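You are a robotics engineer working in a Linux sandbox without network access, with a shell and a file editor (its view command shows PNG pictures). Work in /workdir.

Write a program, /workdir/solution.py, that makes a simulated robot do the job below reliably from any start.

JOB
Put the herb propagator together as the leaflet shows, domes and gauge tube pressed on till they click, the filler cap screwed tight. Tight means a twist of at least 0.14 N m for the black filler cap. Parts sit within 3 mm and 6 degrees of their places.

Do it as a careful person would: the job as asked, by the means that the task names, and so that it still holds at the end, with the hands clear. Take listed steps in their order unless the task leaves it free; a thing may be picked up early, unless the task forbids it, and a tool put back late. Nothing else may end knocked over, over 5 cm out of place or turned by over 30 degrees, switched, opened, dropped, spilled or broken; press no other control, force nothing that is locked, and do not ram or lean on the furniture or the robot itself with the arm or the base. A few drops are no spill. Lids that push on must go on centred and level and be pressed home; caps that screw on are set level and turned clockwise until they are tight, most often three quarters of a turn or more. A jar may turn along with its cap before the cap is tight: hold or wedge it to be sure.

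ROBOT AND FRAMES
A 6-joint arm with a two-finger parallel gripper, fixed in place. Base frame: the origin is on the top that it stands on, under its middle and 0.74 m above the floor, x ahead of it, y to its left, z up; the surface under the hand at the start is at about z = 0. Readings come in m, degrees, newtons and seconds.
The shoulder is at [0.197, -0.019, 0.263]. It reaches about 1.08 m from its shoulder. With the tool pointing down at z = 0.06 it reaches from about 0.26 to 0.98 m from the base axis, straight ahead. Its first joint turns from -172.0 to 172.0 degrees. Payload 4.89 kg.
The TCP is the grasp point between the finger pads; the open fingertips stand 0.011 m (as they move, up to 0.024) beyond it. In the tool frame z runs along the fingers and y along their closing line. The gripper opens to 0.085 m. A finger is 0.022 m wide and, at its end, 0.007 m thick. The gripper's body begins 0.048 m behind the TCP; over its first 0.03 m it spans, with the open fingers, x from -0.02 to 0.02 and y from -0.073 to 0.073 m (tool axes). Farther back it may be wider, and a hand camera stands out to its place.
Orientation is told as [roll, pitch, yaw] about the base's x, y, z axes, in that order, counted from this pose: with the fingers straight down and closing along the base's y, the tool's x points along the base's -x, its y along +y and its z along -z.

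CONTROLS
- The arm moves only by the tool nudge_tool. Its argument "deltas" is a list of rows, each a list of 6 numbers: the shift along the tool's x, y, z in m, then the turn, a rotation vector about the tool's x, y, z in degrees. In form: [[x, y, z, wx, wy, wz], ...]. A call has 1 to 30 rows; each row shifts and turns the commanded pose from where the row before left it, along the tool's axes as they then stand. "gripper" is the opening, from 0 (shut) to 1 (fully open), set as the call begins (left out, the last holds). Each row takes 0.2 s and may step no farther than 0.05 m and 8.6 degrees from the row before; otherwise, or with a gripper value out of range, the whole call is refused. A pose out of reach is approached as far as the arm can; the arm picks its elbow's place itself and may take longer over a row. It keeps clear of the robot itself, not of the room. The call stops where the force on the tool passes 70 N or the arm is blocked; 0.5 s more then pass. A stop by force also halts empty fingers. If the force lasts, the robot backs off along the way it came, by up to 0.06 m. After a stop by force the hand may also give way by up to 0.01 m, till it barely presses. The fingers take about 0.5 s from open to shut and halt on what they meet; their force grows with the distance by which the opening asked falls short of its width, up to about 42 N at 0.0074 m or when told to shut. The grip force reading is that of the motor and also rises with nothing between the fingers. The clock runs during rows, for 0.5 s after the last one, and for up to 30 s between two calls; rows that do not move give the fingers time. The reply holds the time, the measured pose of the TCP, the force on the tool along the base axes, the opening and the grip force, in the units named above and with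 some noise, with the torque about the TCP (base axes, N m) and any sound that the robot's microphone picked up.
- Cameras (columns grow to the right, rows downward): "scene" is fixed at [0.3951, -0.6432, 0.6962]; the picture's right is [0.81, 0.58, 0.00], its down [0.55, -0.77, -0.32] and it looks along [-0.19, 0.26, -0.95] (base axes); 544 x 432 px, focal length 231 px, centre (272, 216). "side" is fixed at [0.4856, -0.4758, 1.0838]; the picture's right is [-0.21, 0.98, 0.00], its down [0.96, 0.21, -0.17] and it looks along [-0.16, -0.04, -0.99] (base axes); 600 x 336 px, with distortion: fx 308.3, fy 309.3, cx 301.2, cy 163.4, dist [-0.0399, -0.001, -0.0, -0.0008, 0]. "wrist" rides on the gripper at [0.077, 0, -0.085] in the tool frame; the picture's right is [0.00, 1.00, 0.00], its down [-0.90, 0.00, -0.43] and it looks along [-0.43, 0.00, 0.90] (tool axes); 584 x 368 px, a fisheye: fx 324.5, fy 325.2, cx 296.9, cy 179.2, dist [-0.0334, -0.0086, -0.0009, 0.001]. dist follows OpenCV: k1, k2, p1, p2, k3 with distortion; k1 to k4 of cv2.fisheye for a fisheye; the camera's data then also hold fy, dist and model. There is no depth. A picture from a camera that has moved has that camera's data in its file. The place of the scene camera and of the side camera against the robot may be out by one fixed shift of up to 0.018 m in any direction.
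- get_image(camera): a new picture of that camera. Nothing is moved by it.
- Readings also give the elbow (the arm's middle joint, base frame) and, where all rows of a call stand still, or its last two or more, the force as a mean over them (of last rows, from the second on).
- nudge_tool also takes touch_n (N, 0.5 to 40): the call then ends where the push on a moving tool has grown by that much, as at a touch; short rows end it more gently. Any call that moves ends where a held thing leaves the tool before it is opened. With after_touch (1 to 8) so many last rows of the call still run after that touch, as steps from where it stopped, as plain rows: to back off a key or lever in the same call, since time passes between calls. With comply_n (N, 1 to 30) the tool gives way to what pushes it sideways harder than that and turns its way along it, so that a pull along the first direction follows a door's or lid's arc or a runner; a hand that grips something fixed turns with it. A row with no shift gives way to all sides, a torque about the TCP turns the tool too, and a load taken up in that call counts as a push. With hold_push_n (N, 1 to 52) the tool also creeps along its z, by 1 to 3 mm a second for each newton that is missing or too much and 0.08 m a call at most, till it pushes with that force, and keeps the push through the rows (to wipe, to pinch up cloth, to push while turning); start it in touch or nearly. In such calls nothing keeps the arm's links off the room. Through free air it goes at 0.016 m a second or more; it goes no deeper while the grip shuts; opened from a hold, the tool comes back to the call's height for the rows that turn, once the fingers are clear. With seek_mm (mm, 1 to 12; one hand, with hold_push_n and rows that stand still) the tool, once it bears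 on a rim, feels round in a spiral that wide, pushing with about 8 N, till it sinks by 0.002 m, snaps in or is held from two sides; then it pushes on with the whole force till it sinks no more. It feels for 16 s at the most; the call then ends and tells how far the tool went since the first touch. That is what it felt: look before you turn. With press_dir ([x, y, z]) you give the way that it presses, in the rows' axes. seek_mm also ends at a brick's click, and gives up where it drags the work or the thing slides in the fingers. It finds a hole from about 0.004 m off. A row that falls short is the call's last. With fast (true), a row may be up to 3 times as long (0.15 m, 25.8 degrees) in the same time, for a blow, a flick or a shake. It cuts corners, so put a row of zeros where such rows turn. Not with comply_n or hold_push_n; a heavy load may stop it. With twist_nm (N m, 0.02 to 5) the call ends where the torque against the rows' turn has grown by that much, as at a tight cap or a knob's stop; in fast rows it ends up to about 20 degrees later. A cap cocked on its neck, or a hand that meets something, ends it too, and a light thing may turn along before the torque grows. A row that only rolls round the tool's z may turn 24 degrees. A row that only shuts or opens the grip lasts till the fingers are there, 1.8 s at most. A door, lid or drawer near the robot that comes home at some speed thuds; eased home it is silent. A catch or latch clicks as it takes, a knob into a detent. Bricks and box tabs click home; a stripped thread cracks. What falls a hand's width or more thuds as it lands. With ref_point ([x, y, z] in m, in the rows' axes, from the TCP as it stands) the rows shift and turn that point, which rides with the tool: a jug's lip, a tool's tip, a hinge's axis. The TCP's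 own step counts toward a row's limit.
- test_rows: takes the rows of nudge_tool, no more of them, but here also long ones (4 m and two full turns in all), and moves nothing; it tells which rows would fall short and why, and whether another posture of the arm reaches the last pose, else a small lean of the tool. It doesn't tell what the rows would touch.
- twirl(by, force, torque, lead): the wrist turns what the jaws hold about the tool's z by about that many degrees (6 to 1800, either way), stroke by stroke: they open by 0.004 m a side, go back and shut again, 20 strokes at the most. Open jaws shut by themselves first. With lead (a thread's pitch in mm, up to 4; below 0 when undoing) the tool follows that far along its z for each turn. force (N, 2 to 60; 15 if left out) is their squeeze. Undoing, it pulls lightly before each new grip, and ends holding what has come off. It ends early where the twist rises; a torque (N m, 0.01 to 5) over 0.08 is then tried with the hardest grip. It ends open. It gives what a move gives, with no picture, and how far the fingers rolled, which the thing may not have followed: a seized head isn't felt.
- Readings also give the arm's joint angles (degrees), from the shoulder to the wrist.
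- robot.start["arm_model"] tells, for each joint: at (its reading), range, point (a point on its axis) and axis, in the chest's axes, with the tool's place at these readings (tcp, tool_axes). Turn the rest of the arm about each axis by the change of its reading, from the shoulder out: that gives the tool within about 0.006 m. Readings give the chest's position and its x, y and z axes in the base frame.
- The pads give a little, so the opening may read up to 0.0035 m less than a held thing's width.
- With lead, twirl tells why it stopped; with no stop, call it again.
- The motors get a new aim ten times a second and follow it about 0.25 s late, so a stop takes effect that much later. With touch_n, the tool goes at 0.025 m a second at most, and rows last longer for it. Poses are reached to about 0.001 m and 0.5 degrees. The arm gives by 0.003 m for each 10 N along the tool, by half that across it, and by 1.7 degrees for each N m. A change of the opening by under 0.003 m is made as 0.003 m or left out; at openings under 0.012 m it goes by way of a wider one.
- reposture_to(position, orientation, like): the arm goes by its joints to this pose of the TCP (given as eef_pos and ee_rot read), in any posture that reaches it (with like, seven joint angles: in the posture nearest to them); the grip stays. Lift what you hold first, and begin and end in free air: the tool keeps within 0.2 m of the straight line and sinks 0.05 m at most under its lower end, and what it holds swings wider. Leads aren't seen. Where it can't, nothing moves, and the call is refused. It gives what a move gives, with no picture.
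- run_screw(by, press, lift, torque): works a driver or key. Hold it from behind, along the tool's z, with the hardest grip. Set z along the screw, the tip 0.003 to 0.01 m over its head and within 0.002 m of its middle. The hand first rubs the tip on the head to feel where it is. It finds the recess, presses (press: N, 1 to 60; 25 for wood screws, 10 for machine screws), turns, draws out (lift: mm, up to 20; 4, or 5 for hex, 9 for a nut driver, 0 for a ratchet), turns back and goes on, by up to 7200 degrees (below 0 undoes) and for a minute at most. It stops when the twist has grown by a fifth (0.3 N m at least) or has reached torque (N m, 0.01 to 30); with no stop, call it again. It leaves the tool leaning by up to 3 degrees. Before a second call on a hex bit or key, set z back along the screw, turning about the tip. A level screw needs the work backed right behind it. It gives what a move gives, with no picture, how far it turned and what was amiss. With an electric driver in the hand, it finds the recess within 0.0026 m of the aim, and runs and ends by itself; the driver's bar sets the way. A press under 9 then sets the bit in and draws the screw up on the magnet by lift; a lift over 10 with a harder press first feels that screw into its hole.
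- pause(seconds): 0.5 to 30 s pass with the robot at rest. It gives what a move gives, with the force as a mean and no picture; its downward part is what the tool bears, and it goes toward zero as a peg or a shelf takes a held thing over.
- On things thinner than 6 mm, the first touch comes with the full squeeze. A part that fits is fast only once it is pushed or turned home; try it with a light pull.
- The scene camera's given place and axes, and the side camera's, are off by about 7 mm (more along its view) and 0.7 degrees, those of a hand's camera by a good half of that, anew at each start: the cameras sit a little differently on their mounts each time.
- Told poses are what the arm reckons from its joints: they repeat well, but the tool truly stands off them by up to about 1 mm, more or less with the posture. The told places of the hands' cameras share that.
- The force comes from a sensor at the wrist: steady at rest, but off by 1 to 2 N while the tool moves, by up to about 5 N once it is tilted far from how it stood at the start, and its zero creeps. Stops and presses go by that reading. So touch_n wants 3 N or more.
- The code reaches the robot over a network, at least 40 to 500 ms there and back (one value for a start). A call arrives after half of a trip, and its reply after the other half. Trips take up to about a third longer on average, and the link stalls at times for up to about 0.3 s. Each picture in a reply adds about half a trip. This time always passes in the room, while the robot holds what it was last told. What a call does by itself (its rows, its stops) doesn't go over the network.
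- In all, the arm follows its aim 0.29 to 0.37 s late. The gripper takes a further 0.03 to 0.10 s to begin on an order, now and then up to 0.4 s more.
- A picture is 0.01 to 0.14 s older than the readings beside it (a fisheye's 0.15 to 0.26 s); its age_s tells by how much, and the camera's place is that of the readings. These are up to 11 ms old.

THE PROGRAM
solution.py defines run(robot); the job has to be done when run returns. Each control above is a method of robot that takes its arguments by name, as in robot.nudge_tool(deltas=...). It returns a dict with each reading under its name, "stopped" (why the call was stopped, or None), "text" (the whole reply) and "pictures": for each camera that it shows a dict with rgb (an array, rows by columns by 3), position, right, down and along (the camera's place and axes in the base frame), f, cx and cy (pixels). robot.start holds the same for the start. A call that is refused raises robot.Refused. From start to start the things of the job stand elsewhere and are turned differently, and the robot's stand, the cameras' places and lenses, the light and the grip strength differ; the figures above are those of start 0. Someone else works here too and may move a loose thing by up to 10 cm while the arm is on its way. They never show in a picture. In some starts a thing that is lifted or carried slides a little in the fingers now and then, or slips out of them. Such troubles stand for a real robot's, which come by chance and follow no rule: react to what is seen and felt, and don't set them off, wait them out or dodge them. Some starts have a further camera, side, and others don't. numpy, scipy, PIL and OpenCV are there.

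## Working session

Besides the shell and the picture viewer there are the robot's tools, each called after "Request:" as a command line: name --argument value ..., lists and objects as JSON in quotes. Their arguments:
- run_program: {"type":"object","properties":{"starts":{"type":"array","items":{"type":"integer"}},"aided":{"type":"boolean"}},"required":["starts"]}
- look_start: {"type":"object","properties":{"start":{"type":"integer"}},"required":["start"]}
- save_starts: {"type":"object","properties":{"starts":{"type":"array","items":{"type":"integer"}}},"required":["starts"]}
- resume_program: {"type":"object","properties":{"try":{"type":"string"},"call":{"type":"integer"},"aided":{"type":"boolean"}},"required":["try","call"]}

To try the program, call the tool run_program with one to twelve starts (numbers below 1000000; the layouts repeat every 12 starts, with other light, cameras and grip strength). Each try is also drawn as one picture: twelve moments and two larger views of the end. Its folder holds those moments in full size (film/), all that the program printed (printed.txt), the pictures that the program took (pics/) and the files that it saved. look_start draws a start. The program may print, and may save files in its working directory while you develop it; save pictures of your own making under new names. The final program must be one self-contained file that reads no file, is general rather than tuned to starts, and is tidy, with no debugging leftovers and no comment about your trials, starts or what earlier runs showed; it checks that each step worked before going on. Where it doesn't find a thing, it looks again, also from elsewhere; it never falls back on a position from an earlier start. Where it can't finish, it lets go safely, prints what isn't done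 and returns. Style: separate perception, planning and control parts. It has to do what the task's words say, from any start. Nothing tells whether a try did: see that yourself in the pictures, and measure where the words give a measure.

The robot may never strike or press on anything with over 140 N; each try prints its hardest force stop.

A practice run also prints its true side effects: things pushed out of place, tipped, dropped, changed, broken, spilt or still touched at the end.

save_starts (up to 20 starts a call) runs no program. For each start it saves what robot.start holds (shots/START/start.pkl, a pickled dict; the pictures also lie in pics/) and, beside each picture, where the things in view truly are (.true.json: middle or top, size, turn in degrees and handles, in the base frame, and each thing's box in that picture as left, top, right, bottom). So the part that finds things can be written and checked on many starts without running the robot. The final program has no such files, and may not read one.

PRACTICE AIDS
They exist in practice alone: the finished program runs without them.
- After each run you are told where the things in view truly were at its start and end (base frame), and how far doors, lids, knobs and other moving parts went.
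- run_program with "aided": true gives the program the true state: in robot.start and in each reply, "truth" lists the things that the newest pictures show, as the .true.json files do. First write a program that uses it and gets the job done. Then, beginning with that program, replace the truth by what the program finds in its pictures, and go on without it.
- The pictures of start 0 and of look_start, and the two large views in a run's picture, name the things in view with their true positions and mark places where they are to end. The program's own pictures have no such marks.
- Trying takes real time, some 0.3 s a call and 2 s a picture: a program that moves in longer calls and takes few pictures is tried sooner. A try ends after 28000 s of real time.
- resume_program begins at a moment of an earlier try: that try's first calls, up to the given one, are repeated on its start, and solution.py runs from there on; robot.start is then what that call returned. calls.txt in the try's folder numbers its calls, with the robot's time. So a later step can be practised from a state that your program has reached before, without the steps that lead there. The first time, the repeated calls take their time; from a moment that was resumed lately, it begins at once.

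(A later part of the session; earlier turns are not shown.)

```bash
cd /workdir && cat src/4_planning.py
```

```text
# ======================================================================================================
# Planning
# ======================================================================================================

FIRST_JOINT = np.array([0.06, 0, 0.263])
UPPER_ARM, FOREARM, SIDE_STEP, WRIST_LINK, HAND_LENGTH = 0.425, 0.392, 0.134, 0.1, 0.242
JOINT_RANGE = np.array([(-122, -90, 16, -60, 15, -171), (116, 105, 159, 265, 165, 171)])
FOREARM_RADII = (0.062, 0.064, 0.064, 0.058, 0.05, 0.046, 0.05, 0.06, 0.069, 0.071, 0.064)
FOREARM_PADDING = 0.02              # by so much these balls are wider than the forearm's tube
LINK_BALLS = [np.array([(0, 0.145, z, 0.078) for z in np.linspace(0, UPPER_ARM, 9)]),
              np.array([(0, 0.007, z, radius) for z, radius in zip(np.linspace(0, FOREARM, 11), FOREARM_RADII)]
                       + [(0, 0.05, 0, 0.062), (0, -0.02, FOREARM, 0.046)]),
              np.array([(0, -0.06, 0, 0.052)] + [(0, 0, z, 0.052) for z in (-0.02, 0.02, 0.06, 0.105)])]
ROW_LENGTH, ROW_ANGLE = 0.045, 8.0
APPROACH = 0.08                     # how far the hand stands back from a part to look at it
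ROOM = 0.012                        # what is kept free round the robot on its way
TRAVEL_HEIGHT = 0.085               # hand and load pass over anything that stands loose on the top


def link_frames(joints):
    """The poses of the upper arm, the forearm, the wrist and the tool."""
    base, shoulder, elbow, pitch, sway, roll = joints
    upper = shift(*FIRST_JOINT) @ turn(z=base) @ turn(y=shoulder)
    fore = upper @ shift(z=UPPER_ARM) @ turn(y=elbow)
    wrist = fore @ shift(y=SIDE_STEP, z=FOREARM) @ turn(y=90 - pitch)
    tool = wrist @ shift(z=WRIST_LINK) @ turn(y=90) @ turn(x=sway - 90) @ turn(z=roll) @ shift(z=HAND_LENGTH)
    return upper, fore, wrist, tool


def solve_joints(tool):
    """The joint angles, with the elbow up, that bring the tool to a pose; None if there are none."""
    wrist = carry(tool, (0, 0, -HAND_LENGTH)) - FIRST_JOINT
    if np.hypot(*wrist[:2]) < SIDE_STEP + 0.02:
        return None
    base = heading(wrist) - np.degrees(np.arcsin(SIDE_STEP / np.hypot(*wrist[:2])))
    across, _, fingers = (turn(z=-base) @ tool)[:3, :3].T
    link = unit(np.array([-fingers[2], 0, fingers[0]]))
    out, _, up = carry(turn(z=-base), wrist) - WRIST_LINK * link
    cosine = (out ** 2 + up ** 2 - UPPER_ARM ** 2 - FOREARM ** 2) / (2 * UPPER_ARM * FOREARM)
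    if abs(cosine) > 1:
        return None
    elbow = np.degrees(np.arccos(cosine))
    shoulder = heading((up, out)) - heading((UPPER_ARM + FOREARM * cosine, FOREARM * np.sqrt(1 - cosine ** 2)))
    pitch = shoulder + elbow + heading(link[::2])
    roll = heading((-across @ link, across @ np.cross(link, fingers)))
    joints = np.array([(base + 180) % 360 - 180, shoulder, elbow, pitch, np.degrees(np.arccos(fingers[1])), roll])
    return joints if (joints >= JOINT_RANGE[0]).all() and (joints <= JOINT_RANGE[1]).all() else None


def placed(pose, balls):
    return np.column_stack([carry(pose, balls[:, :3]), balls[:, 3]])


def least_gap(balls, obstacles):
    return min((thing.distance(balls[:, :3], 0.09) - balls[:, 3]).min() for thing in obstacles)


def gap_between(balls, others):
    return (np.linalg.norm(balls[:, None, :3] - others[:, :3], axis=2) - balls[:, 3:] - others[:, 3]).min()


def robot_gap(tools, opening, obstacles):
    """The least room round the hand and the arm over these poses of the tool; below 0 if one is out of reach."""
    hand, arm = [], []
    for tool in tools:
        joints = solve_joints(tool)
        if joints is None:
            return -1.0
        upper, fore, wrist = (placed(frame, balls) for frame, balls in zip(link_frames(joints), LINK_BALLS))
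        body = placed(tool, WRIST_BALLS)
        if min(gap_between(body, upper), gap_between(body[3:], fore) + FOREARM_PADDING) < 0:
            return -1.0
        hand += [placed(tool, hand_balls(round(opening, 3))), body]
        arm += [upper[3:], fore, wrist]
    balls = np.concatenate(hand + arm)
    return min(least_gap(balls, obstacles), (balls[:, 2] - balls[:, 3]).min())


@dataclass
class Load:
    """A thing in the fingers."""
    thing: Thing
    in_tool: np.ndarray
    width: float
    taken_at: np.ndarray = None     # the pose of the tool as the fingers shut
    as_taken: np.ndarray = None     # its pose in the tool before it was lifted

    @property
    def grip(self):
        return Grip(inverse(self.in_tool), self.width, 0.0)

    def gap(self, tools, obstacles):
        points = np.concatenate([carry(tool @ self.in_tool, self.thing.shape.surface) for tool in tools])
        return least_gap(np.column_stack([points, np.zeros(len(points))]), obstacles)


def straight_line(start, end, length=ROW_LENGTH, angle=ROW_ANGLE):
    """Poses, a row apart, from one pose (left out) to another."""
    step, (distance, swing) = difference(start, end), separation(start, end)
    count = 1 + int(max(distance / length, swing / angle))
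    return [start @ displacement(step * index / count) for index in range(1, count + 1)]


def joint_line(start, end):
    """Poses, a row apart, along which all joints turn evenly; None if an end is out of reach."""
    first, last = solve_joints(start), solve_joints(end)
    if first is None or last is None:
        return None
    poses, share = [start], 0.0
    while share < 1:
        step = 1 - share
        while True:
            pose = link_frames(first + (share + step) * (last - first))[-1]
            excess = max(np.divide(separation(poses[-1], pose), (ROW_LENGTH, ROW_ANGLE)))
            if excess <= 1 and step * abs(last - first).max() < 12:
                break
            step /= max(1.03 * excess, 1.1)
        poses.append(pose)
        share += step + 1e-9
    return poses[1:]


def routes(start, end, opening, obstacles, load=None):
    """Ways between two poses that keep well clear of everything, the lowest first; each is legs of poses."""
    def gap(poses):
        return min(robot_gap(poses, opening, obstacles), load.gap(poses, obstacles) if load else 1.0)

    def raised(pose, height, pull):
        lowest = carry(pose, hand_balls(round(opening, 3))[:, :3])[:, 2].min()
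        if load:
            lowest = min(lowest, carry(pose @ load.in_tool, load.thing.shape.corners)[:, 2].min())
        outward = pose[:2, 3] - FIRST_JOINT[:2]
        return shift(*pull * (0.55 * unit(outward) - outward), max(0.0, height - lowest)) @ pose

    def room_at(pose):
        """The room to keep on the way from a pose that may itself have little."""
        room = gap([pose])
        return min(ROOM, room - 0.3 * abs(room) - 0.0003)

    def climb(pose):
        """Short steps that lead from a tight place up and into the open."""
        steps = [shift(*0.012 * unit(np.array(way))) for way in product((-1, 0, 1), (-1, 0, 1), (0, 1)) if any(way)]
        steps += [shift(*FIRST_JOINT) @ turn(z=angle) @ shift(*-FIRST_JOINT) for angle in (1.5, -1.5)]
        poses, room = [pose], room_at(pose)
        while len(poses) < 25 and gap(straight_line(poses[-1], raised(poses[-1], TRAVEL_HEIGHT, 0), 0.02)) < ROOM:
            rated = [(gap([step @ poses[-1]]), step @ poses[-1]) for step in steps]
            least, best = max(rated, key=lambda option: min(option[0], 2 * ROOM) + 0.3 * option[1][2, 3])
            if least < room:
                break
            poses.append(best)
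        return poses

    def way_up(poses, height, pull):
        top = raised(poses[-1], height, pull)
        return gap([top]) >= ROOM and gap(straight_line(poses[-1], top, 0.02)) >= room_at(poses[-1]) and [top]

    heights = TRAVEL_HEIGHT + np.array([0, 0.025, 0.05, 0.08, 0.12, 0.17, 0.25, 0.33])
    for cramped in (False, True):
        leaving, coming = (climb(pose) if cramped else [pose] for pose in (start, end))
        for height, pull in product(heights, (0, 0.25, 0.6)):
            first = way_up(leaving, height, pull)
            last = first and way_up(coming, height, pull)
            middle = last and joint_line(*first, *last)
            if middle and gap(middle) >= ROOM:
                legs = [leaving[1:], *straight_legs(leaving[-1], *first), middle, *straight_legs(*last, coming[-1]),
                        coming[-2::-1]]
                yield [leg for leg in legs if leg]


def ways(start, end, *conditions):
    """A few routes between two poses, and then detours by a place in the open."""
    yield from islice(routes(start, end, *conditions), 5)
    ends = solve_joints(start), solve_joints(end)
    for share in (1.0, 0.75, 0.5) if all(joints is not None for joints in ends) else ():
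        base, *_, roll = np.mean(ends, 0)
        halt = link_frames((share * base, 15, 100, 115, 90, roll))[-1]
        for there, onward in zip(routes(start, halt, *conditions), islice(routes(halt, end, *conditions), 1)):
            yield there + onward


def straight_legs(*corners):
    return [straight_line(start, end, 0.03) for start, end in zip(corners, corners[1:]) if not np.allclose(start, end)]


def standing_back(tool):
    return tool @ shift(z=-APPROACH)


@dataclass(eq=False)
class Grip:
    pose: np.ndarray                # of the tool, in the part's frame
    width: float
    cost: float                     # how much less sure it is than the best one
    rough: bool = False             # then the part shifts as the fingers shut, and is only taken elsewhere


def both_ways(*tilts):
    return sorted({sign * tilt for tilt in tilts for sign in (1, -1)}, key=abs)


def grips(frame, width, depth, tilts, cost=0.0):
    """Grips that close along a frame's y, lean about it and reach a depth past its origin (millimetres)."""
    reach = shift(z=depth * MM - fingertip(width * MM))
    return [Grip(frame @ TOOL_DOWN @ turn(y=tilt) @ reach, width * MM, cost) for tilt in tilts]


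def grips_down_to(floor, width, tilts, cost=0.0):
    """Grips on an upright round part that keep the pads' lowest corner at a height and near its axis."""
    def corner(tilt):
        side = 1 if tilt >= 0 else -1
        return shift(side * (PAD - 19 * abs(tilt) / 90) * MM, 0, floor * MM), shift(side * PAD * MM)

    return [Grip(low @ TOOL_DOWN @ turn(y=tilt) @ middle @ shift(z=-fingertip(width * MM)), width * MM, cost)
            for tilt in tilts for low, middle in [corner(tilt)]]


def grips_across(height, width, past, tilts, cost=0.0):
    """Grips on a round part that may be lying: the pads' leading corner goes only so far past its axis."""
    return [grip for tilt, angle in zip(tilts, np.radians(np.abs(tilts)))
            for grip in grips(shift(z=height * MM), width, (past - PAD * abs(np.cos(angle))) / np.sin(angle), [tilt], cost)]


PAD = 11                            # half a finger's breadth, in millimetres
LEANS, ACROSS = both_ways(0, 10, 20, 30, 45, 60), both_ways(45, 60, 75, 90, 105, 120, 135)
WICK_BY_SIDE = [grip for x, side in product((0, 40, -40, 70, -70), (1, -1))
                for grip in grips(shift(x * MM, side * 17 * MM, 9.2 * MM) @ turn(x=-90 * side), 18.4, 14, [0])]
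WICK_BY_END = grips(shift(75 * MM) @ turn(x=180), 34, 9.5, [60])
GRIPS = {
    WICK: [grip for x, depth in product((0, 30, -30, 60, -60), (9.5, 5.5))
           for grip in grips(shift(x * MM, 0, 18.5 * MM), 34, depth, LEANS[:9], abs(x) / 60 + (9.5 - depth) / 2)]
    + [replace(grip, rough=True) for x, roll in product((0, 40, -40), (12, -12))
       for grip in grips(shift(x * MM, 0, 18.5 * MM) @ turn(x=roll), 35, 9, LEANS[:3], 2 + abs(x) / 60)]
    + [grip for x in (0, 50, -50) for grip in grips(shift(x * MM) @ turn(x=180), 34, 9.5, LEANS[:7])]
    + WICK_BY_SIDE + WICK_BY_END,
    FLOAT: grips_down_to(47, 6, LEANS + both_ways(75)) + grips_across(30, 6, 5, ACROSS[:8], 3)
    + [replace(grip, rough=True) for grip in grips_down_to(3, 29.6, both_ways(30, 45, 60), 1)
       + grips(shift(z=7.4 * MM) @ turn(x=90), 14.8, -4.5, [0], 4)],
    DECK: [grip for side in (90, -90) for grip in grips(shift(7.5 * MM, 0, 19 * MM) @ turn(z=side), 29, 12, [0])]
    + [replace(grip, pose=shift(RING_PLACES[YELLOW] * MM) @ turn(z=side) @ grip.pose)
       for side in (0, 180, 30, 210, -30, 150) for grip in grips_down_to(8, 55.2, LEANS[:9], 2)],
    TUBE: grips_down_to(34, 24.6, LEANS[:5]) + grips_across(29, 24.6, 8, both_ways(30) + ACROSS)
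    + grips_across(27, 24.6, 5, ACROSS, 3) + grips(shift(z=24 * MM) @ turn(x=90), 50, 3, [0], 2),
    CAP: grips_down_to(5, 35.6, LEANS) + grips(shift(z=8 * MM) @ turn(x=90), 16, 6, [0], 3)
    + [replace(grip, pose=CAP_OVER @ grip.pose) for grip in grips_down_to(5, 35.6, both_ways(30, 45, 60), 1)],
    DOME: grips_down_to(52.5, 14, LEANS + both_ways(75)) + grips_down_to(14, 53, both_ways(45, 60, 70, 78), 4)
    + grips_across(20, 53, 10, ACROSS[:8], 4),
    **{shape: grips_down_to(42.5, 56, LEANS + both_ways(75)) + grips_across(44, 56, 10, ACROSS[2:], 3)
       for shape in POTS.values()},
}
GRIPS = {shape: [grip for grip in options if least_gap(placed(grip.pose, WRIST_BALLS), [Thing("", shape, np.eye(4))]) > 0]
         for shape, options in GRIPS.items()}       # the wrist and its camera keep clear of a long part
REACHING_ROOM, RELEASE_ROOM = 0.018, 0.006          # how much wider than the part the fingers open


@dataclass
class Site:
    """A pose at which a part is to be taken or left, and what limits the hand there."""
    part: Thing
    pose: np.ndarray
    obstacles: list
    leaving: bool = False           # then the part comes down from above, and the fingers open only a little
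    is_seat: bool = False           # then the grip has to be sure, and upright enough to press
    shunned: list = ()              # poses of the tool that have gone wrong
    margin: float = 0.001           # the least room round the robot

    def opening(self, width):
        return min(width + (RELEASE_ROOM if self.leaving else REACHING_ROOM), FULL_OPENING)

    def failures(self, tool):
        return sum((np.array(separation(tool, other)) < (0.015, 25)).all() for other in self.shunned)

    def gap(self, tool, width):
        """The least room round the robot as it comes and goes."""
        opening = self.opening(width)
        above = [shift(z=height) @ tool for height in (0, 0.03, 0.07)]
        least = 1.0
        for tools, breadth in (([tool], opening), ([tool @ shift(z=-0.025), standing_back(tool)], opening),
                               (above if self.leaving else [tool], width)):
            least = least if least < 0 else min(least, robot_gap(tools, breadth, self.obstacles))
        return least

    def candidates(self, grip):
        """The poses (cost, tool) in reach that hold the part in a grip, the cheapest first."""
        rated = []
        for likeness in () if grip.rough and self.is_seat else self.part.shape.likenesses:
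            tool = self.pose @ likeness @ grip.pose
            slant = lean(tool @ TOOL_DOWN)
            joints = solve_joints(tool) if slant <= (47 if self.is_seat else 80) else None
            if joints is not None and (self.is_seat or self.failures(tool) < 2):
                cost = grip.cost + (slant / 25) ** 2 + slant / 50 + (joints[5] / 200) ** 2
                rated.append((cost + 10 * self.failures(tool), tool))
        return sorted(rated, key=lambda hold: hold[0])

    def hold(self, grip, budget=np.inf):
        """The cheapest (cost, tool) that holds the part in a grip and touches nothing; or None."""
        best = None
        for cost, tool in self.candidates(grip):
            if cost >= budget:
                break
            gap = self.gap(tool, grip.width)
            cost += 0.006 / np.clip(gap, 1e-6, 0.02) - 0.3
            if gap > self.margin and cost < budget:
                best, budget = (cost, tool), cost
        return best


def plan_transfer(start, goal):
    """The grip, and the tool's pose at the start, that best take a part from one site to another; or None."""
    def least_cost(site, grip):
        return min((cost for cost, _ in site.candidates(grip)), default=np.inf)

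    bounds = [(least_cost(start, grip), least_cost(goal, grip), grip) for grip in GRIPS[start.part.shape]]
    best, budget = None, np.inf
    for first, last, grip in sorted(bounds, key=lambda bound: bound[0] + bound[1]):
        pick = first + last < budget and start.hold(grip, budget - last)
        place = pick and goal.hold(grip, budget - pick[0])
        if place:
            best, budget = (grip, pick[1]), pick[0] + place[0]
    return best


def free_spots(plans, near, radius, obstacles):
    """Places on the bare top, clear of everything by a radius and with room for the arm, the nearest first."""
    grid = np.array(list(product(np.arange(-0.8, 0.8, 0.04), repeat=2)))
    grid = grid[abs(np.linalg.norm(grid, axis=1) - 0.58) < 0.2] + FIRST_JOINT[:2]
    points = np.column_stack([grid, np.full(len(grid), 0.01)])
    points = points[np.min([thing.distance(points, radius) for thing in obstacles], 0) > radius]
    for x, y, _ in sorted(points, key=lambda point: np.linalg.norm(point - near)):
        hand = shift(x, y, 0.05) @ turn(z=heading((x, y))) @ TOOL_DOWN
        if bareness(plans, (x, y), radius) > 0.95 and robot_gap([hand], 0.05, obstacles) > 2 * ROOM:
            yield x, y


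def resting_places(part, attitudes, plans, obstacles):
    """Poses in which a part can be put down on the bare top, clear of everything."""
    shape = part.shape
    spots = list(islice(free_spots(plans, part.middle, min(shape.radius, 0.05) + 0.04, obstacles), 0, 36, 4))
    for attitude, spot in product(attitudes, spots):
        for angle in (0,) if shape.spin == 0 and lean(attitude) < 1 else range(0, 360, 45):
            pose = shape.resting(turn(z=angle) @ attitude, *spot)
            points = carry(pose, shape.surface)
            if least_distance(points, obstacles) > 0.025 and bareness_under(plans, points) > 0.95:
                yield pose


def plan_stopover(start, goal, poses):
    """A site on the top where a part can be left, and taken again in a grip that suits its goal; or None."""
    options = GRIPS[start.part.shape]
    lasts, poses = [grip for grip in options if goal.hold(grip)], list(poses)
    for budget in (6, 12, 20):
        firsts = [grip for grip in options if start.hold(grip, budget)]
        for pose in poses if firsts else ():
            stopover = replace(start, pose=pose, leaving=True)
            if any(replace(start, pose=pose).hold(grip, budget) for grip in lasts) and any(map(stopover.hold, firsts)):
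                return stopover
    return None


def slides(site, plans):
    """Level shifts over the bare top that take a part into the open, the most promising first."""
    points, rated = carry(site.pose, site.part.shape.surface), []
    room = min(least_distance(points, site.obstacles), 0.002) - 0.0015
    for angle in range(0, 360, 15):
        options = []
        for slide in carry(turn(z=angle), [(length, 0, 0) for length in (0.05, 0.1, 0.16)]):
            gaps = [least_distance(points + share * slide, site.obstacles) for share in np.linspace(0.1, 1, 10)]
            if min(gaps) > room and bareness_under(plans, points + slide) > 0.9:
                end = (site.part.middle + slide) * (1, 1, 0)
                merit = min(gaps[-1], 0.06) - 0.15 * np.linalg.norm(slide) - 0.3 * np.linalg.norm(handy(end) - end)
                options.append((merit, slide))
        rated += [best_of(options)] if options else []
    return [slide for _, slide in sorted(rated, key=lambda option: -option[0])]


def plan_shove(site, plans):
    """The tool's poses (start, end) between which shut fingers push a part out of a cramped place; or None."""
    part, angles = site.part, range(0, 360, 45)
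    body = carry(site.pose, part.shape.solids[0].corners)
    turns = [turn(z=side) @ turn(y=slant) @ turn(z=roll) @ TOOL_DOWN @ shift(z=-fingertip(0.0))
             for slant, side, roll in product((0, 25, 45), angles, angles) if slant or not side]
    for slide, share in product(slides(site, plans), (0.4, 0.7)):
        tip = np.array([[*body[:, :2].mean(0), body[:, 2].min() + share * np.ptp(body[:, 2])]])
        while part.distance(tip)[0] < 0.01:
            tip -= 0.002 * unit(slide)
        for start in shift(*tip[0]) @ turns if least_distance(tip + (0, 0, 0.01), site.obstacles) > 0.009 else ():
            while least_gap(placed(start, hand_balls(0.0)), [part]) < 0.003:
                start = shift(*-0.005 * unit(slide)) @ start
            end = shift(*slide) @ start
            paths = ([start], [standing_back(start)], [*straight_line(start, end, 0.02), standing_back(end)])
            if all(robot_gap(path, 0.0, site.obstacles) > 0.002 for path in paths) and not site.failures(start):
                if robot_gap([start @ shift(z=-back) for back in (0.01, 0.03, 0.05)], 0.0, [part]) > 0.001:
                    return start, end
    return None


def swivel(tool, pose):
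    """The tool's poses that lay the wick down round its lower end, while its upper end turns in the fingers."""
    def about(point, angle):
        return shift(*point) @ turn(*angle * axis) @ shift(*-point)

    foot, head = sorted(carry(pose, [(-0.095, 0, 0), (0.095, 0, 0)]), key=lambda end: end[2])
    axis, pads = unit(np.cross(head - foot, (0, 0, -1))), carry(tool, (0, 0, 0.012))
    return [about(foot, angle) @ about(pads, -2 * angle) @ tool for angle in np.linspace(0, 38, 11)]


def plan_righting(sites):
    """The first of some sites with the wick aslant from which it can be laid down upright; or None."""
    def suits(site, grip):
        hold = site.hold(grip)
        return hold and (grip in WICK_BY_SIDE or robot_gap(swivel(hold[1], site.pose), 0.04, site.obstacles) > 0)

    return next((site for site in sites if any(suits(site, grip) for grip in WICK_BY_SIDE + WICK_BY_END)), None)


def viewpoints(part, height, start, others):
    """Poses of the tool from which the hand camera looks down on a part from a height, the handiest first."""
    target, rated, now = part.middle, [], solve_joints(start)
    beside = [other for other in others if in_sight(np.array([target]), target + (0, 0, height), [other])[0]]
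    for side, slope, roll in product(range(0, 360, 30), (25.5, 5, 40, 55), (0, 45, -45, 90, -90)):
        camera = (shift(*target) @ turn(z=side) @ TOOL_DOWN @ turn(y=-slope) @ turn(z=90 + roll)
                  @ shift(z=-height / np.cos(np.radians(slope))))
        tool = camera @ inverse(CAMERA_IN_TOOL)
        joints = solve_joints(tool)
        if joints is not None:
            way = 0 if now is None else abs(joints - now).max()
            rated.append((lean(tool @ TOOL_DOWN) / 12 + (slope / 35) ** 2 + way / 120 + (joints[5] / 170) ** 2, tool))
    for _, tool in sorted(rated, key=lambda option: option[0]):
        if robot_gap([tool], FULL_OPENING, [part, *others]) > 0.015:
            if in_sight(np.array([target]), camera_place(tool), beside)[0]:
                yield tool


def handy(place):
    """The point on the top nearest to a place over which the arm is neither folded nor stretched."""
    outward = place[:2] - FIRST_JOINT[:2]
    return np.r_[FIRST_JOINT[:2] + unit(outward) * np.clip(np.linalg.norm(outward), 0.42, 0.7), 0]


def lookouts(place, height, start):
    """Four poses over a place, or as near it as is handy, that look to all sides."""
    over = shift(*handy(place)) @ shift(z=height)
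    ahead = solve_joints(over @ turn(z=heading(place)) @ TOOL_DOWN)
    if ahead is None:
        return []
    poses = [over @ turn(z=ahead[0] - roll) @ TOOL_DOWN for roll in (-135, -45, 45, 135)]
    return sorted([poses, poses[::-1]], key=lambda order: abs(solve_joints(order[0]) - solve_joints(start))[5])[0]


def offsets_round(tool, radius=0.0016):
    """Level shifts that search round the tool's place, first where its camera judges worst, and lead back."""
    ahead = heading(tool[:3, 1]) + 90
    return [carry(turn(z=ahead + angle), (radius, 0, 0))[:2] for angle in (0, 180, 60, 240, 120, 300)] + [(0, 0)]


def nearest_likeness(shape, goal, pose):
    """Of all poses in which the shape looks as it does at the goal, the one nearest to a pose."""
    relative = inverse(goal) @ pose
    angle = heading((relative[0, 0] + relative[1, 1], relative[1, 0] - relative[0, 1]))
    if shape.spin:
        angle = round(angle * shape.spin / 360) * 360 / shape.spin
    return goal @ turn(z=angle)


@dataclass
class Step:
    """One step of the leaflet. Heights count from the seat."""
    part: Thing
    base: Thing                     # what the part goes onto
    seat: tuple                     # its place there, in millimetres
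    clear: float                    # at this height it is above all that it might meet
    near: float                     # and at this one just above what guides it
    fastening: str = None
    slack: float = 0.002            # if it bears higher than this, it has missed its seat

    @property
    def goal(self):
        return self.base.pose @ shift(*np.array(self.seat) * MM)


def leaflet_steps(trough):
    deck = Thing("pot deck", DECK)
    names = {ORANGE: "orange", YELLOW: "yellow", BLUE: "blue"}
    pots = {colour: Thing(f"{name} pot", POTS[colour]) for colour, name in names.items()}
    return [Step(Thing("wick bar", WICK), trough, (0, 0, 5.8), 0.07, 0.01),
            Step(Thing("float", FLOAT), trough, (135, 0, 6), 0.07, 0.01),
            Step(deck, trough, (28.5, 0, 46.3), 0.06, 0.033, slack=0.003),
            Step(Thing("gauge tube", TUBE), deck, (COLLAR_PLACE, 0, 5.2), 0.045, 0.017, "click", 0.006),
            Step(Thing("filler cap", CAP), trough, (NECK_PLACE, 0, 61.3), 0.045, 0.016, "screw", 0.0035),
            *(Step(pot, deck, (RING_PLACES[colour], 0, -21.4), 0.065, 0.025, slack=0.003)
              for colour, pot in pots.items()),
            *(Step(Thing(f"dome of the {pot.name}", DOME), pot, (0, 0, 47), 0.045, 0.013, "click", 0.003)
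              for pot in pots.values())]
```

```bash
cd /workdir && sed -n 1,270p src/6_job.py
```

```text
# ======================================================================================================
# The job
# ======================================================================================================

SURVEY_HEIGHT, CLOSE = 0.37, 0.2    # of the hand as it surveys the top, and of the camera as it inspects a part
ATTEMPTS = 10
FOUND = 0.55                        # the least score of a search
CAP_TORQUE = 0.3                    # newton metres


class Job:
    def __init__(self, robot):
        self.arm, self.scene = Arm(robot), Scene()
        self.trough = Thing("trough", TROUGH)
        self.steps = leaflet_steps(self.trough)
        self.scene.things += [self.trough] + [step.part for step in self.steps]
        self.load, self.troubles = None, (Trouble, robot.Refused)
        self.shunned = []                           # holds that went wrong
        self.fallen = set()                         # parts that may lie any way up
        self.lodged = set()                         # parts that were left on the assembly
        self.fastened = set()                       # parts that have clicked or been screwed tight

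    # ---- moving and looking

    def look(self):
        if self.load:
            self.load.thing.pose = self.arm.pose @ self.load.in_tool
        return View(self.arm.picture(), self.scene.mount, self.arm.width)

    def obstacles(self):
        return self.scene.others(self.load and self.load.thing)

    def site(self, part, pose=None, **limits):
        return Site(part, part.pose if pose is None else pose, self.scene.others(part), shunned=self.shunned, **limits)

    def seat(self, step):
        return self.site(step.part, step.goal, leaving=True, is_seat=True)

    def travel(self, pose, opening=FULL_OPENING, onward=()):
        """Takes the hand to a pose, if there is a clear way there and onward. Empty fingers open as asked."""
        breadth = self.load.width if self.load else max(opening, self.arm.width)
        for legs in ways(self.arm.aim, pose, breadth, self.obstacles(), self.load):
            if self.arm.allows([*chain(*legs), *onward]):
                self.arm.follow(legs, **{} if self.load else {"gripper": min(opening / FULL_OPENING, 1.0)})
                return True
        return False

    def look_round(self, place, height=SURVEY_HEIGHT):
        return [self.look() for pose in lookouts(place, height, self.arm.aim) if self.travel(pose)]

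    def views_of(self, part, *heights):
        """Views down onto a part from these heights, each from another side, as far as the arm gets there."""
        eyes = []
        for height in heights:
            poses = (pose for pose in viewpoints(part, height, self.arm.aim, self.scene.others(part))
                     if all(np.linalg.norm(camera_place(pose) - eye) > 0.53 * height for eye in eyes))
            if any(map(self.travel, islice(poses, 12))):
                eyes.append(camera_place(self.arm.aim))
                yield self.look()

    def stations(self):
        """Places over the top from which to search it."""
        centre = self.trough.middle
        places = [carry(shift(*centre) @ turn(z=angle), (0.33, 0, 0)) for angle in (0, 180, 60, 240, 120, 300)]
        return [centre] + [place for place in map(handy, places) if bareness(self.scene.plans, place, 0.15) > 0.6]

    # ---- finding things

    def find_trough(self):
        """Goes over the top till the hand camera shows the trough; returns views all round it."""
        views = [View(picture, opening=self.arm.width if name == "wrist" else None)
                 for name, picture in self.arm.robot.start["pictures"].items()]
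        glimpses = [pose[:3, 3] for _, pose in detect(sights_of(views, STAND), TROUGH, np.eye(4))[:2]]
        self.arm.withdraw(shift(z=max(0.0, SURVEY_HEIGHT - self.arm.aim[2, 3])) @ self.arm.aim)
        sweep = [carry(turn(z=angle), self.arm.aim[:3, 3]) for angle in (0, 40, -40, 80, -80, 120, -120)]
        plans = [view.plan for view in views]
        for place in map(handy, glimpses + sweep):
            if bareness(plans, place, 0.15) < 0.3 and np.linalg.norm((place - self.arm.aim[:3, 3])[:2]) > 0.1:
                continue
            views = self.look_round(place)
            plans += [view.plan for view in views]
            matches = detect(sights_of(views, STAND), TROUGH, np.eye(4))
            if matches and matches[0][0] > FOUND:
                self.trough.pose = matches[0][1]
                near = np.linalg.norm((handy(self.trough.middle) - place)[:2]) < 0.1
                return views if near else self.look_round(self.trough.middle)
        raise Trouble("the trough is not to be seen")

    def survey(self):
        """Finds the trough and the leaflet, calibrates the hand camera, and then finds every part."""
        views = self.find_trough()
        self.scene.assembly[self.trough] = None
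        agreement, pose = detect_leaflet(sights_of(views, self.scene.others()))
        if agreement > 0.35:
            self.scene.things += [Thing("leaflet", LEAFLET, pose), Thing("wall", WALL, pose)]
        if self.scene.calibrate(views, self.look_round(self.trough.middle, 0.17), self.trough) < 0.8:
            raise Trouble("the pictures of the trough do not agree")
        missing = sorted((step.part for step in self.steps), key=lambda part: -part.shape.radius)
        missing = [part for part in missing if not self.spot(views, part)]
        for station in self.stations()[1:]:
            if missing:
                views = self.look_round(station)
                missing = [part for part in missing if not self.spot(views, part)]

    def spot(self, views, part, reach=np.inf):
        """Looks for a loose part in views; returns whether it is there."""
        attitudes = [np.eye(4)] + (part.shape.rests if part in self.fallen or part.shape is TUBE else [])
        score, pose = self.scene.search(views, part, attitudes, reach)
        if score > FOUND:
            part.pose = pose
        return score > FOUND

    def inspect(self, part, reach):
        """Looks for a part round where it was last seen, till a close view shows it; returns whether one did."""
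        for view in self.views_of(part, CLOSE, 0.28, 0.34, CLOSE):
            expected = part.middle
            if not self.spot([view], part, reach):
                continue
            if view.eye[2] - expected[2] > 1.1 * CLOSE or np.linalg.norm(part.middle - expected) > 0.05:
                view = next(self.views_of(part, CLOSE), None)
                if view is None or not self.spot([view], part, 0.13):
                    continue
            self.check_neighbours(view, part)
            return True
        return False

    def inspect_all_round(self, part, is_seen):
        """Looks from several sides whether a part leans or lies on other things; returns whether it does."""
        views = list(self.views_of(part, *[CLOSE if is_seen else 0.28] * 3))
        if len(views) < 2:
            return False
        level, _ = self.scene.search(views, part, [], 0.0)
        score, pose = self.scene.search_askew(views, part, 0.03 if is_seen else 0.15)
        if score > max(FOUND, level + 0.06):
            part.pose = pose
        return part.pose is pose

    def pin_down(self, part, reach):
        """Finds just how a part lies round where it was last seen; returns whether it is there."""
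        is_seen = self.inspect(part, reach)
        if part in self.fallen:
            is_seen |= self.inspect_all_round(part, is_seen)
            if is_seen and part.shape is CAP:
                self.find_mouth(part)
        return is_seen

    def find_mouth(self, cap):
        """Looks at a fallen cap from several sides till one of its faces shows which way round it lies."""
        poses = (cap_pose_by_mouth(view, cap.pose) for view in self.views_of(cap, *[CLOSE] * 5))
        cap.pose = next((pose for pose in poses if pose is not None), cap.pose)

    def examine(self, part):
        """Looks down on a part that was left on the assembly; returns whether it is still about there."""
        for view in self.views_of(part, CLOSE, CLOSE):
            self.scene.follow_assembly([view], self.trough)
            if self.scene.settle([view], [part], ASKEW) > LEAST_SUPPORT:
                return True
        return False

    def find(self, part):
        """Makes sure where a loose part is: close by, and if need be all over the top."""
        if part in self.lodged and self.examine(part):
            return
        self.lodged.discard(part)
        if part.pose is not None and self.pin_down(part, 0.3 if part in self.fallen else 0.13):
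            return
        self.fallen.add(part)
        for station in self.stations():
            part.pose = None
            if self.spot(self.look_round(station), part) and self.pin_down(part, 0.13):
                return
        part.pose = None
        raise Trouble("it is not to be seen")

    def find_assembly(self):
        """Finds the trough anew, with all that is in it."""
        things = list(self.scene.assembly)
        key = next((thing for thing in things if thing.shape is DECK), self.trough)
        score, pose = self.scene.search(self.look_round(self.trough.middle), key, [np.eye(4)], 0.15)
        if score > FOUND:
            set_poses(things, [pose @ inverse(key.pose) @ thing.pose for thing in things])

    def check_neighbours(self, view, part):
        """Notes whether a loose thing near a part has been moved."""
        for other in self.scene.neighbours(part, 0.19):
            points = carry(other.pose, other.shape.surface)
            if (view.shows(points) & in_sight(points, view.eye, self.scene.others(other))).mean() > 0.7:
                if self.scene.settle([view], [other], STANDING) < 0.55:
                    self.spot([view], other, 0.13)

    # ---- taking and leaving

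    def reach_round(self, part, tool, opening):
        """Brings the open fingers round a part, and watches that it stays where it is meanwhile."""
        if not self.travel(standing_back(tool), opening, [tool]):
            self.shunned.append(tool)
            raise Trouble("there is no clear way to it")
        for back in (0.035, 0.0):
            if self.arm.feel(tool @ shift(z=-back)):
                self.shunned.append(tool)
                self.fallen.add(part)
                raise Trouble("the hand met something")
            before = part.pose
            support = self.scene.settle([self.look()], [part], STANDING)
            if support < 0.8 * LEAST_SUPPORT or separation(before, part.pose)[0] > 0.006:
                part.pose = before
                self.shunned.append(tool)
                raise Trouble("it is no longer where it was")
            tool = part.pose @ inverse(before) @ tool
        if separation(self.arm.pose, tool)[0] > 0.0015:
            self.arm.feel(tool @ inverse(self.arm.pose) @ self.arm.aim)
        return tool

    def grasp(self, site, grip, tool):
        """Shuts the fingers on a part, and looks how it sits in them while its height is still sure."""
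        part = site.part
        tool = self.reach_round(part, tool, site.opening(grip.width))
        self.arm.shut(grip.width)
        if not self.arm.holds(grip.width):
            self.arm.set_fingers(site.opening(grip.width))
            self.fallen.add(part)
            raise Trouble("the fingers did not close on it")
        along, _, deep = difference(self.arm.pose, tool)[:3]
        self.load = Load(part, shift(along, 0, deep) @ inverse(tool) @ part.pose, self.arm.width, self.arm.pose)
        self.lodged.discard(part)
        self.scene.settle([self.look()], [part], STANDING)
        self.load.in_tool = self.load.as_taken = inverse(self.arm.pose) @ part.pose

    def shove(self, part):
        """Pushes a part with shut fingers out of a place where it cannot be gripped."""
        stroke = plan_shove(self.site(part), self.scene.plans)
        if stroke is None:
            raise Trouble("it cannot be gripped where it lies")
        start, end = stroke
        self.shunned.append(start)
        self.fallen.add(part)
        self.arm.set_fingers(0.0)
        if self.travel(standing_back(start), 0.0, stroke):
            if not self.arm.feel(start):
                self.arm.feel(end)
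                part.pose = shift(*(self.arm.pose - start)[:2, 3]) @ part.pose
            self.arm.withdraw(standing_back(self.arm.aim))

    def restage(self, start, goal):
        """Moves a part to a place on the top from which it can be taken to a goal; returns whether there is one."""
        stopover = plan_stopover(start, goal, self.resting_places(start.part))
        if stopover:
            self.grasp(start, *plan_transfer(start, stopover))
            self.put_down([stopover.pose])
        return bool(stopover)

    def take(self, part, goal):
        """Takes a part in a grip that suits a goal, or else makes that easier; returns whether it is held."""
        for is_tight in (True,) if part in self.lodged else (False, True):
            start = self.site(part, leaving=is_tight)
            transfer = plan_transfer(start, goal)
            if transfer:
                self.grasp(start, *transfer)
                return True
            if self.restage(start, goal):
                return False
        if not any(self.restage(site, site) for site in map(self.site, self.scene.neighbours(part, 0.04))):
            self.shove(part)
        return False

    def right_wick(self, wick):
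        """Sets a fallen wick upright: from its side it is tipped over, from its felt it is turned end over end."""
        on_felt = lean(wick.pose) > 135
```

```bash
cd /workdir && sed -n 271,520p src/6_job.py
```

```text
        poses = self.resting_places(wick, [turn(y=45) if on_felt else turn(x=50)])
        aslant = plan_righting(self.site(wick, pose, leaving=True) for pose in poses)
        if aslant is None:
            raise Trouble("there is no room to turn it over")
        if self.take(wick, aslant):
            self.set_down([aslant.pose])
            if on_felt:
                self.arm.send(swivel(self.arm.aim, self.arm.pose @ self.load.in_tool), touch_n=4 * TOUCH)
            self.let_go()
            wick.pose = aslant.pose

    def fetch(self, step):
        for _ in range(4):
            self.find(step.part)
            if step.part.shape is WICK and lean(step.part.pose) > 45:
                self.right_wick(step.part)
            elif self.take(step.part, self.seat(step)):
                return
        raise Trouble("it does not come to lie where it can be gripped")

    def holds_load(self):
        return self.arm.holds(self.load.width)

    def tool_for(self, goal):
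        """The tool's pose that puts the load at a goal, turned no further than need be."""
        shape, in_tool = self.load.thing.shape, self.load.in_tool
        return nearest_likeness(shape, goal, self.arm.pose @ in_tool) @ inverse(in_tool)

    def carry_to(self, site, height):
        """Carries the load to a height over a site; returns whether there was a way."""
        for _ in range(3):
            hold = replace(site, margin=0.0).hold(self.load.grip)
            if hold is None:
                break
            if self.travel(shift(z=height) @ hold[1], onward=[hold[1]]):
                return True
            self.shunned.append(hold[1])
        return False

    def measure_load(self, view):
        """Finds how the load sits in the fingers now, unless they hide it."""
        if not self.holds_load():
            raise Trouble("it slipped out of the fingers")
        between_fingers = shift(*self.arm.pose[:3, 3]) @ turn(z=heading(self.arm.pose[:3, 1]) - 90)
        self.scene.settle([view], [self.load.thing], HELD, between_fingers)
        self.load.in_tool = inverse(self.arm.pose) @ self.load.thing.pose
        view.cover(self.load.thing)

    def height_over(self, goal):
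        return (self.arm.pose @ self.load.in_tool)[2, 3] - goal[2, 3]

    def lower(self, goal):
        """Sinks gently till the load bears on something."""
        height = self.height_over(goal)
        touched = self.arm.feel(shift(z=-height - 0.008) @ self.arm.aim, max(height / 30, 0.0004), LIGHT_TOUCH)
        if not self.holds_load():
            raise Trouble("it slipped out of the fingers")
        if not touched:
            raise Trouble("it met nothing to bear on")

    def let_go(self):
        load, self.load = self.load, None
        load.thing.pose = self.arm.pose @ load.in_tool
        self.arm.set_fingers(load.width + RELEASE_ROOM + 0.001)
        self.arm.move(standing_back(self.arm.aim))

    def resting_places(self, part, attitudes=None):
        attitudes = attitudes or [np.eye(4), *part.shape.rests]
        return resting_places(part, attitudes, self.scene.plans, self.scene.others(part))

    def set_down(self, poses):
        """Lowers the load onto the top, in the first of these poses that can be reached."""
        for pose in poses:
            if self.carry_to(self.site(self.load.thing, pose, leaving=True), 0.03):
                self.fallen.add(self.load.thing)
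                return self.lower(pose)
        raise Trouble("there is no place to put it down")

    def put_down(self, poses):
        self.set_down(poses)
        self.let_go()

    # ---- putting together

    def aim_at_seat(self, step, views):
        """Adds a view of the load and its seat, and sets the one over the other; returns whether that took little."""
        views.append(self.look())
        self.measure_load(views[-1])
        before, rating = step.goal, self.scene.follow_assembly(views[:1] + views[1:][-1:], step.base)
        if rating < LEAST_SUPPORT or separation(before, step.goal)[0] > 0.008:
            self.find_assembly()
            raise Trouble("the trough is no longer where it was")
        tool = self.tool_for(shift(z=self.height_over(step.goal)) @ step.goal)
        if robot_gap([tool, self.tool_for(step.goal)], self.load.width, self.obstacles()) < -0.001:
            raise Trouble("it has slid too far in the fingers")
        distance, angle = separation(self.arm.pose, tool)
        self.arm.adjust(tool)
        return distance < 0.002 and angle < 1.5

    def line_up(self, step):
        """Brings the load to just above its seat."""
        if not self.carry_to(self.seat(step), step.clear):
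            raise Trouble("it cannot be brought to its seat in this grip")
        views = []
        self.aim_at_seat(step, views)
        if self.arm.feel(shift(z=step.near - self.height_over(step.goal)) @ self.arm.aim):
            raise Trouble("it met something above its seat")
        if not any(self.aim_at_seat(step, views) for _ in range(3)):
            raise Trouble("it does not hold still over its seat")

    def set_in(self, step):
        """Lowers the load onto its seat, feeling for it if it bears on a rim, and presses what has to click."""
        def is_aloft():
            heights.append(self.height_over(step.goal))
            has_sunk = heights[-1] < min(step.slack + 0.002, max(heights) - 0.0022)
            return self.arm.clicks == clicks and heights[-1] > step.slack and not has_sunk

        clicks, centred, heights = self.arm.clicks, self.arm.pose, []
        self.lower(step.goal)
        for offset in offsets_round(centred):
            if is_aloft():
                self.arm.move(shift(z=0.003) @ self.arm.aim)
                self.arm.adjust(shift(*offset, self.arm.pose[2, 3] - centred[2, 3]) @ centred)
                self.lower(step.goal)
        if is_aloft():
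            self.arm.press(10, seek_mm=4)
        if is_aloft():
            raise Trouble("it does not go into its seat")
        if step.fastening == "click":
            for force in (20, 26, 32):
                if self.arm.clicks == clicks:
                    self.arm.press(force)
            if self.arm.clicks == clicks:
                raise Trouble("it does not click")
            self.fastened.add(step.part)

    def is_seated(self, step, view):
        self.scene.follow_assembly([view], step.base)
        seat = step.part.pose = nearest_likeness(step.part.shape, step.goal, step.part.pose)
        if step.fastening == "click":
            return True
        support = self.scene.settle([view], [step.part], STANDING)
        return support > LEAST_SUPPORT and separation(seat, step.part.pose)[0] < 0.0025

    def check_seated(self, step):
        """Looks whether the part that was just let go sits in its place, if in doubt also from elsewhere."""
        views = chain([self.look()], self.views_of(step.part, CLOSE, CLOSE))
        if not any(self.is_seated(step, view) for view in views):
            raise Trouble("it does not sit in its place")

    def screw_tight(self, cap):
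        """Turns the cap clockwise till it holds the torque twice. One that jams early is undone again."""
        grip = GRIPS[CAP][0]
        hold = self.site(cap).hold(grip)
        if hold is None:
            raise Trouble("it cannot be reached from straight above")
        self.reach_round(cap, hold[1], grip.width + REACHING_ROOM)
        total, stops = 0.0, 0
        for _ in range(6):
            rolled, met = self.arm.twirl(720, CAP_TORQUE)
            total, stops = total + rolled, met * (stops + 1)
            if stops >= 2 and rolled < 30:
                break
        is_tight = stops >= 2 and total > 200
        if is_tight:
            self.fastened.add(cap)
            cap.pose = shift(z=-0.0043) @ cap.pose
        else:
            self.arm.twirl(-min(total + 180, 900), 3 * CAP_TORQUE)
            self.arm.set_fingers(grip.width + REACHING_ROOM)
        self.arm.move(standing_back(self.arm.aim))
        if not is_tight:
            raise Trouble("it does not screw tight")

    def fit(self, step):
        if self.load is None:
            self.fetch(step)
        self.line_up(step)
        self.set_in(step)
        self.lodged.add(step.part)
        self.let_go()
        self.check_seated(step)
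        if step.fastening == "screw":
            self.screw_tight(step.part)

    def recover(self, step, keep):
        """Gets the hand clear after a trouble; a load is put down unless it is to be kept."""
        part = self.load.thing if self.load else step.part
        if self.load and not self.holds_load():
            last, self.load = carry(self.arm.pose @ self.load.in_tool, part.shape.middle), None
            part.pose = part.shape.resting(np.eye(4), *last[:2])
            self.fallen.add(part)
            if part is step.part and np.linalg.norm(last[:2] - step.goal[:2, 3]) < 0.02:
                part.pose = step.goal
                self.lodged.add(part)
        if self.load is None:
            if self.arm.aim[2, 3] < 0.17:
                self.arm.withdraw(standing_back(self.arm.aim))
            return
        if separation(self.arm.pose, self.load.taken_at)[0] < 0.001:
            self.shunned.append(self.load.taken_at)
            return self.let_go()
        self.arm.withdraw(shift(z=max(0.0, step.clear - self.height_over(step.goal))) @ self.arm.aim)
        self.load.in_tool = self.load.as_taken
        part.pose = self.arm.pose @ self.load.in_tool
        if not keep or part is not step.part:
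            self.put_down(self.resting_places(part))

    def install(self, step):
        """Carries out one step, and tries it again after a trouble."""
        for attempt in range(ATTEMPTS):
            try:
                if attempt:
                    self.recover(step, keep=attempt % 2)
                if step.part not in self.fastened:
                    self.fit(step)
                self.scene.assembly[step.part] = step.base
                return
            except self.troubles as trouble:
                print(f"{step.part.name}: {trouble}")
        raise Trouble(f"the {step.part.name} could not be fitted")

    def give_up(self, step):
        """Leaves the load on the top, or else on whatever is under it."""
        with suppress(*self.troubles):
            self.recover(step, keep=False)
        with suppress(*self.troubles):
            if self.load:
                self.arm.feel(shift(z=-self.height_over(np.eye(4)) - 0.02) @ self.arm.aim)
                self.let_go()

    def run(self):
        left = list(self.steps)
        try:
            self.survey()
            while left:
                self.install(left[0])
                left.pop(0)
            print("The propagator is put together.")
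        except self.troubles as trouble:
            self.give_up(left[0])
            print(f"Stopped: {trouble}. Not done: {', '.join(step.part.name for step in left)}.")


def run(robot):
    Job(robot).run()
```

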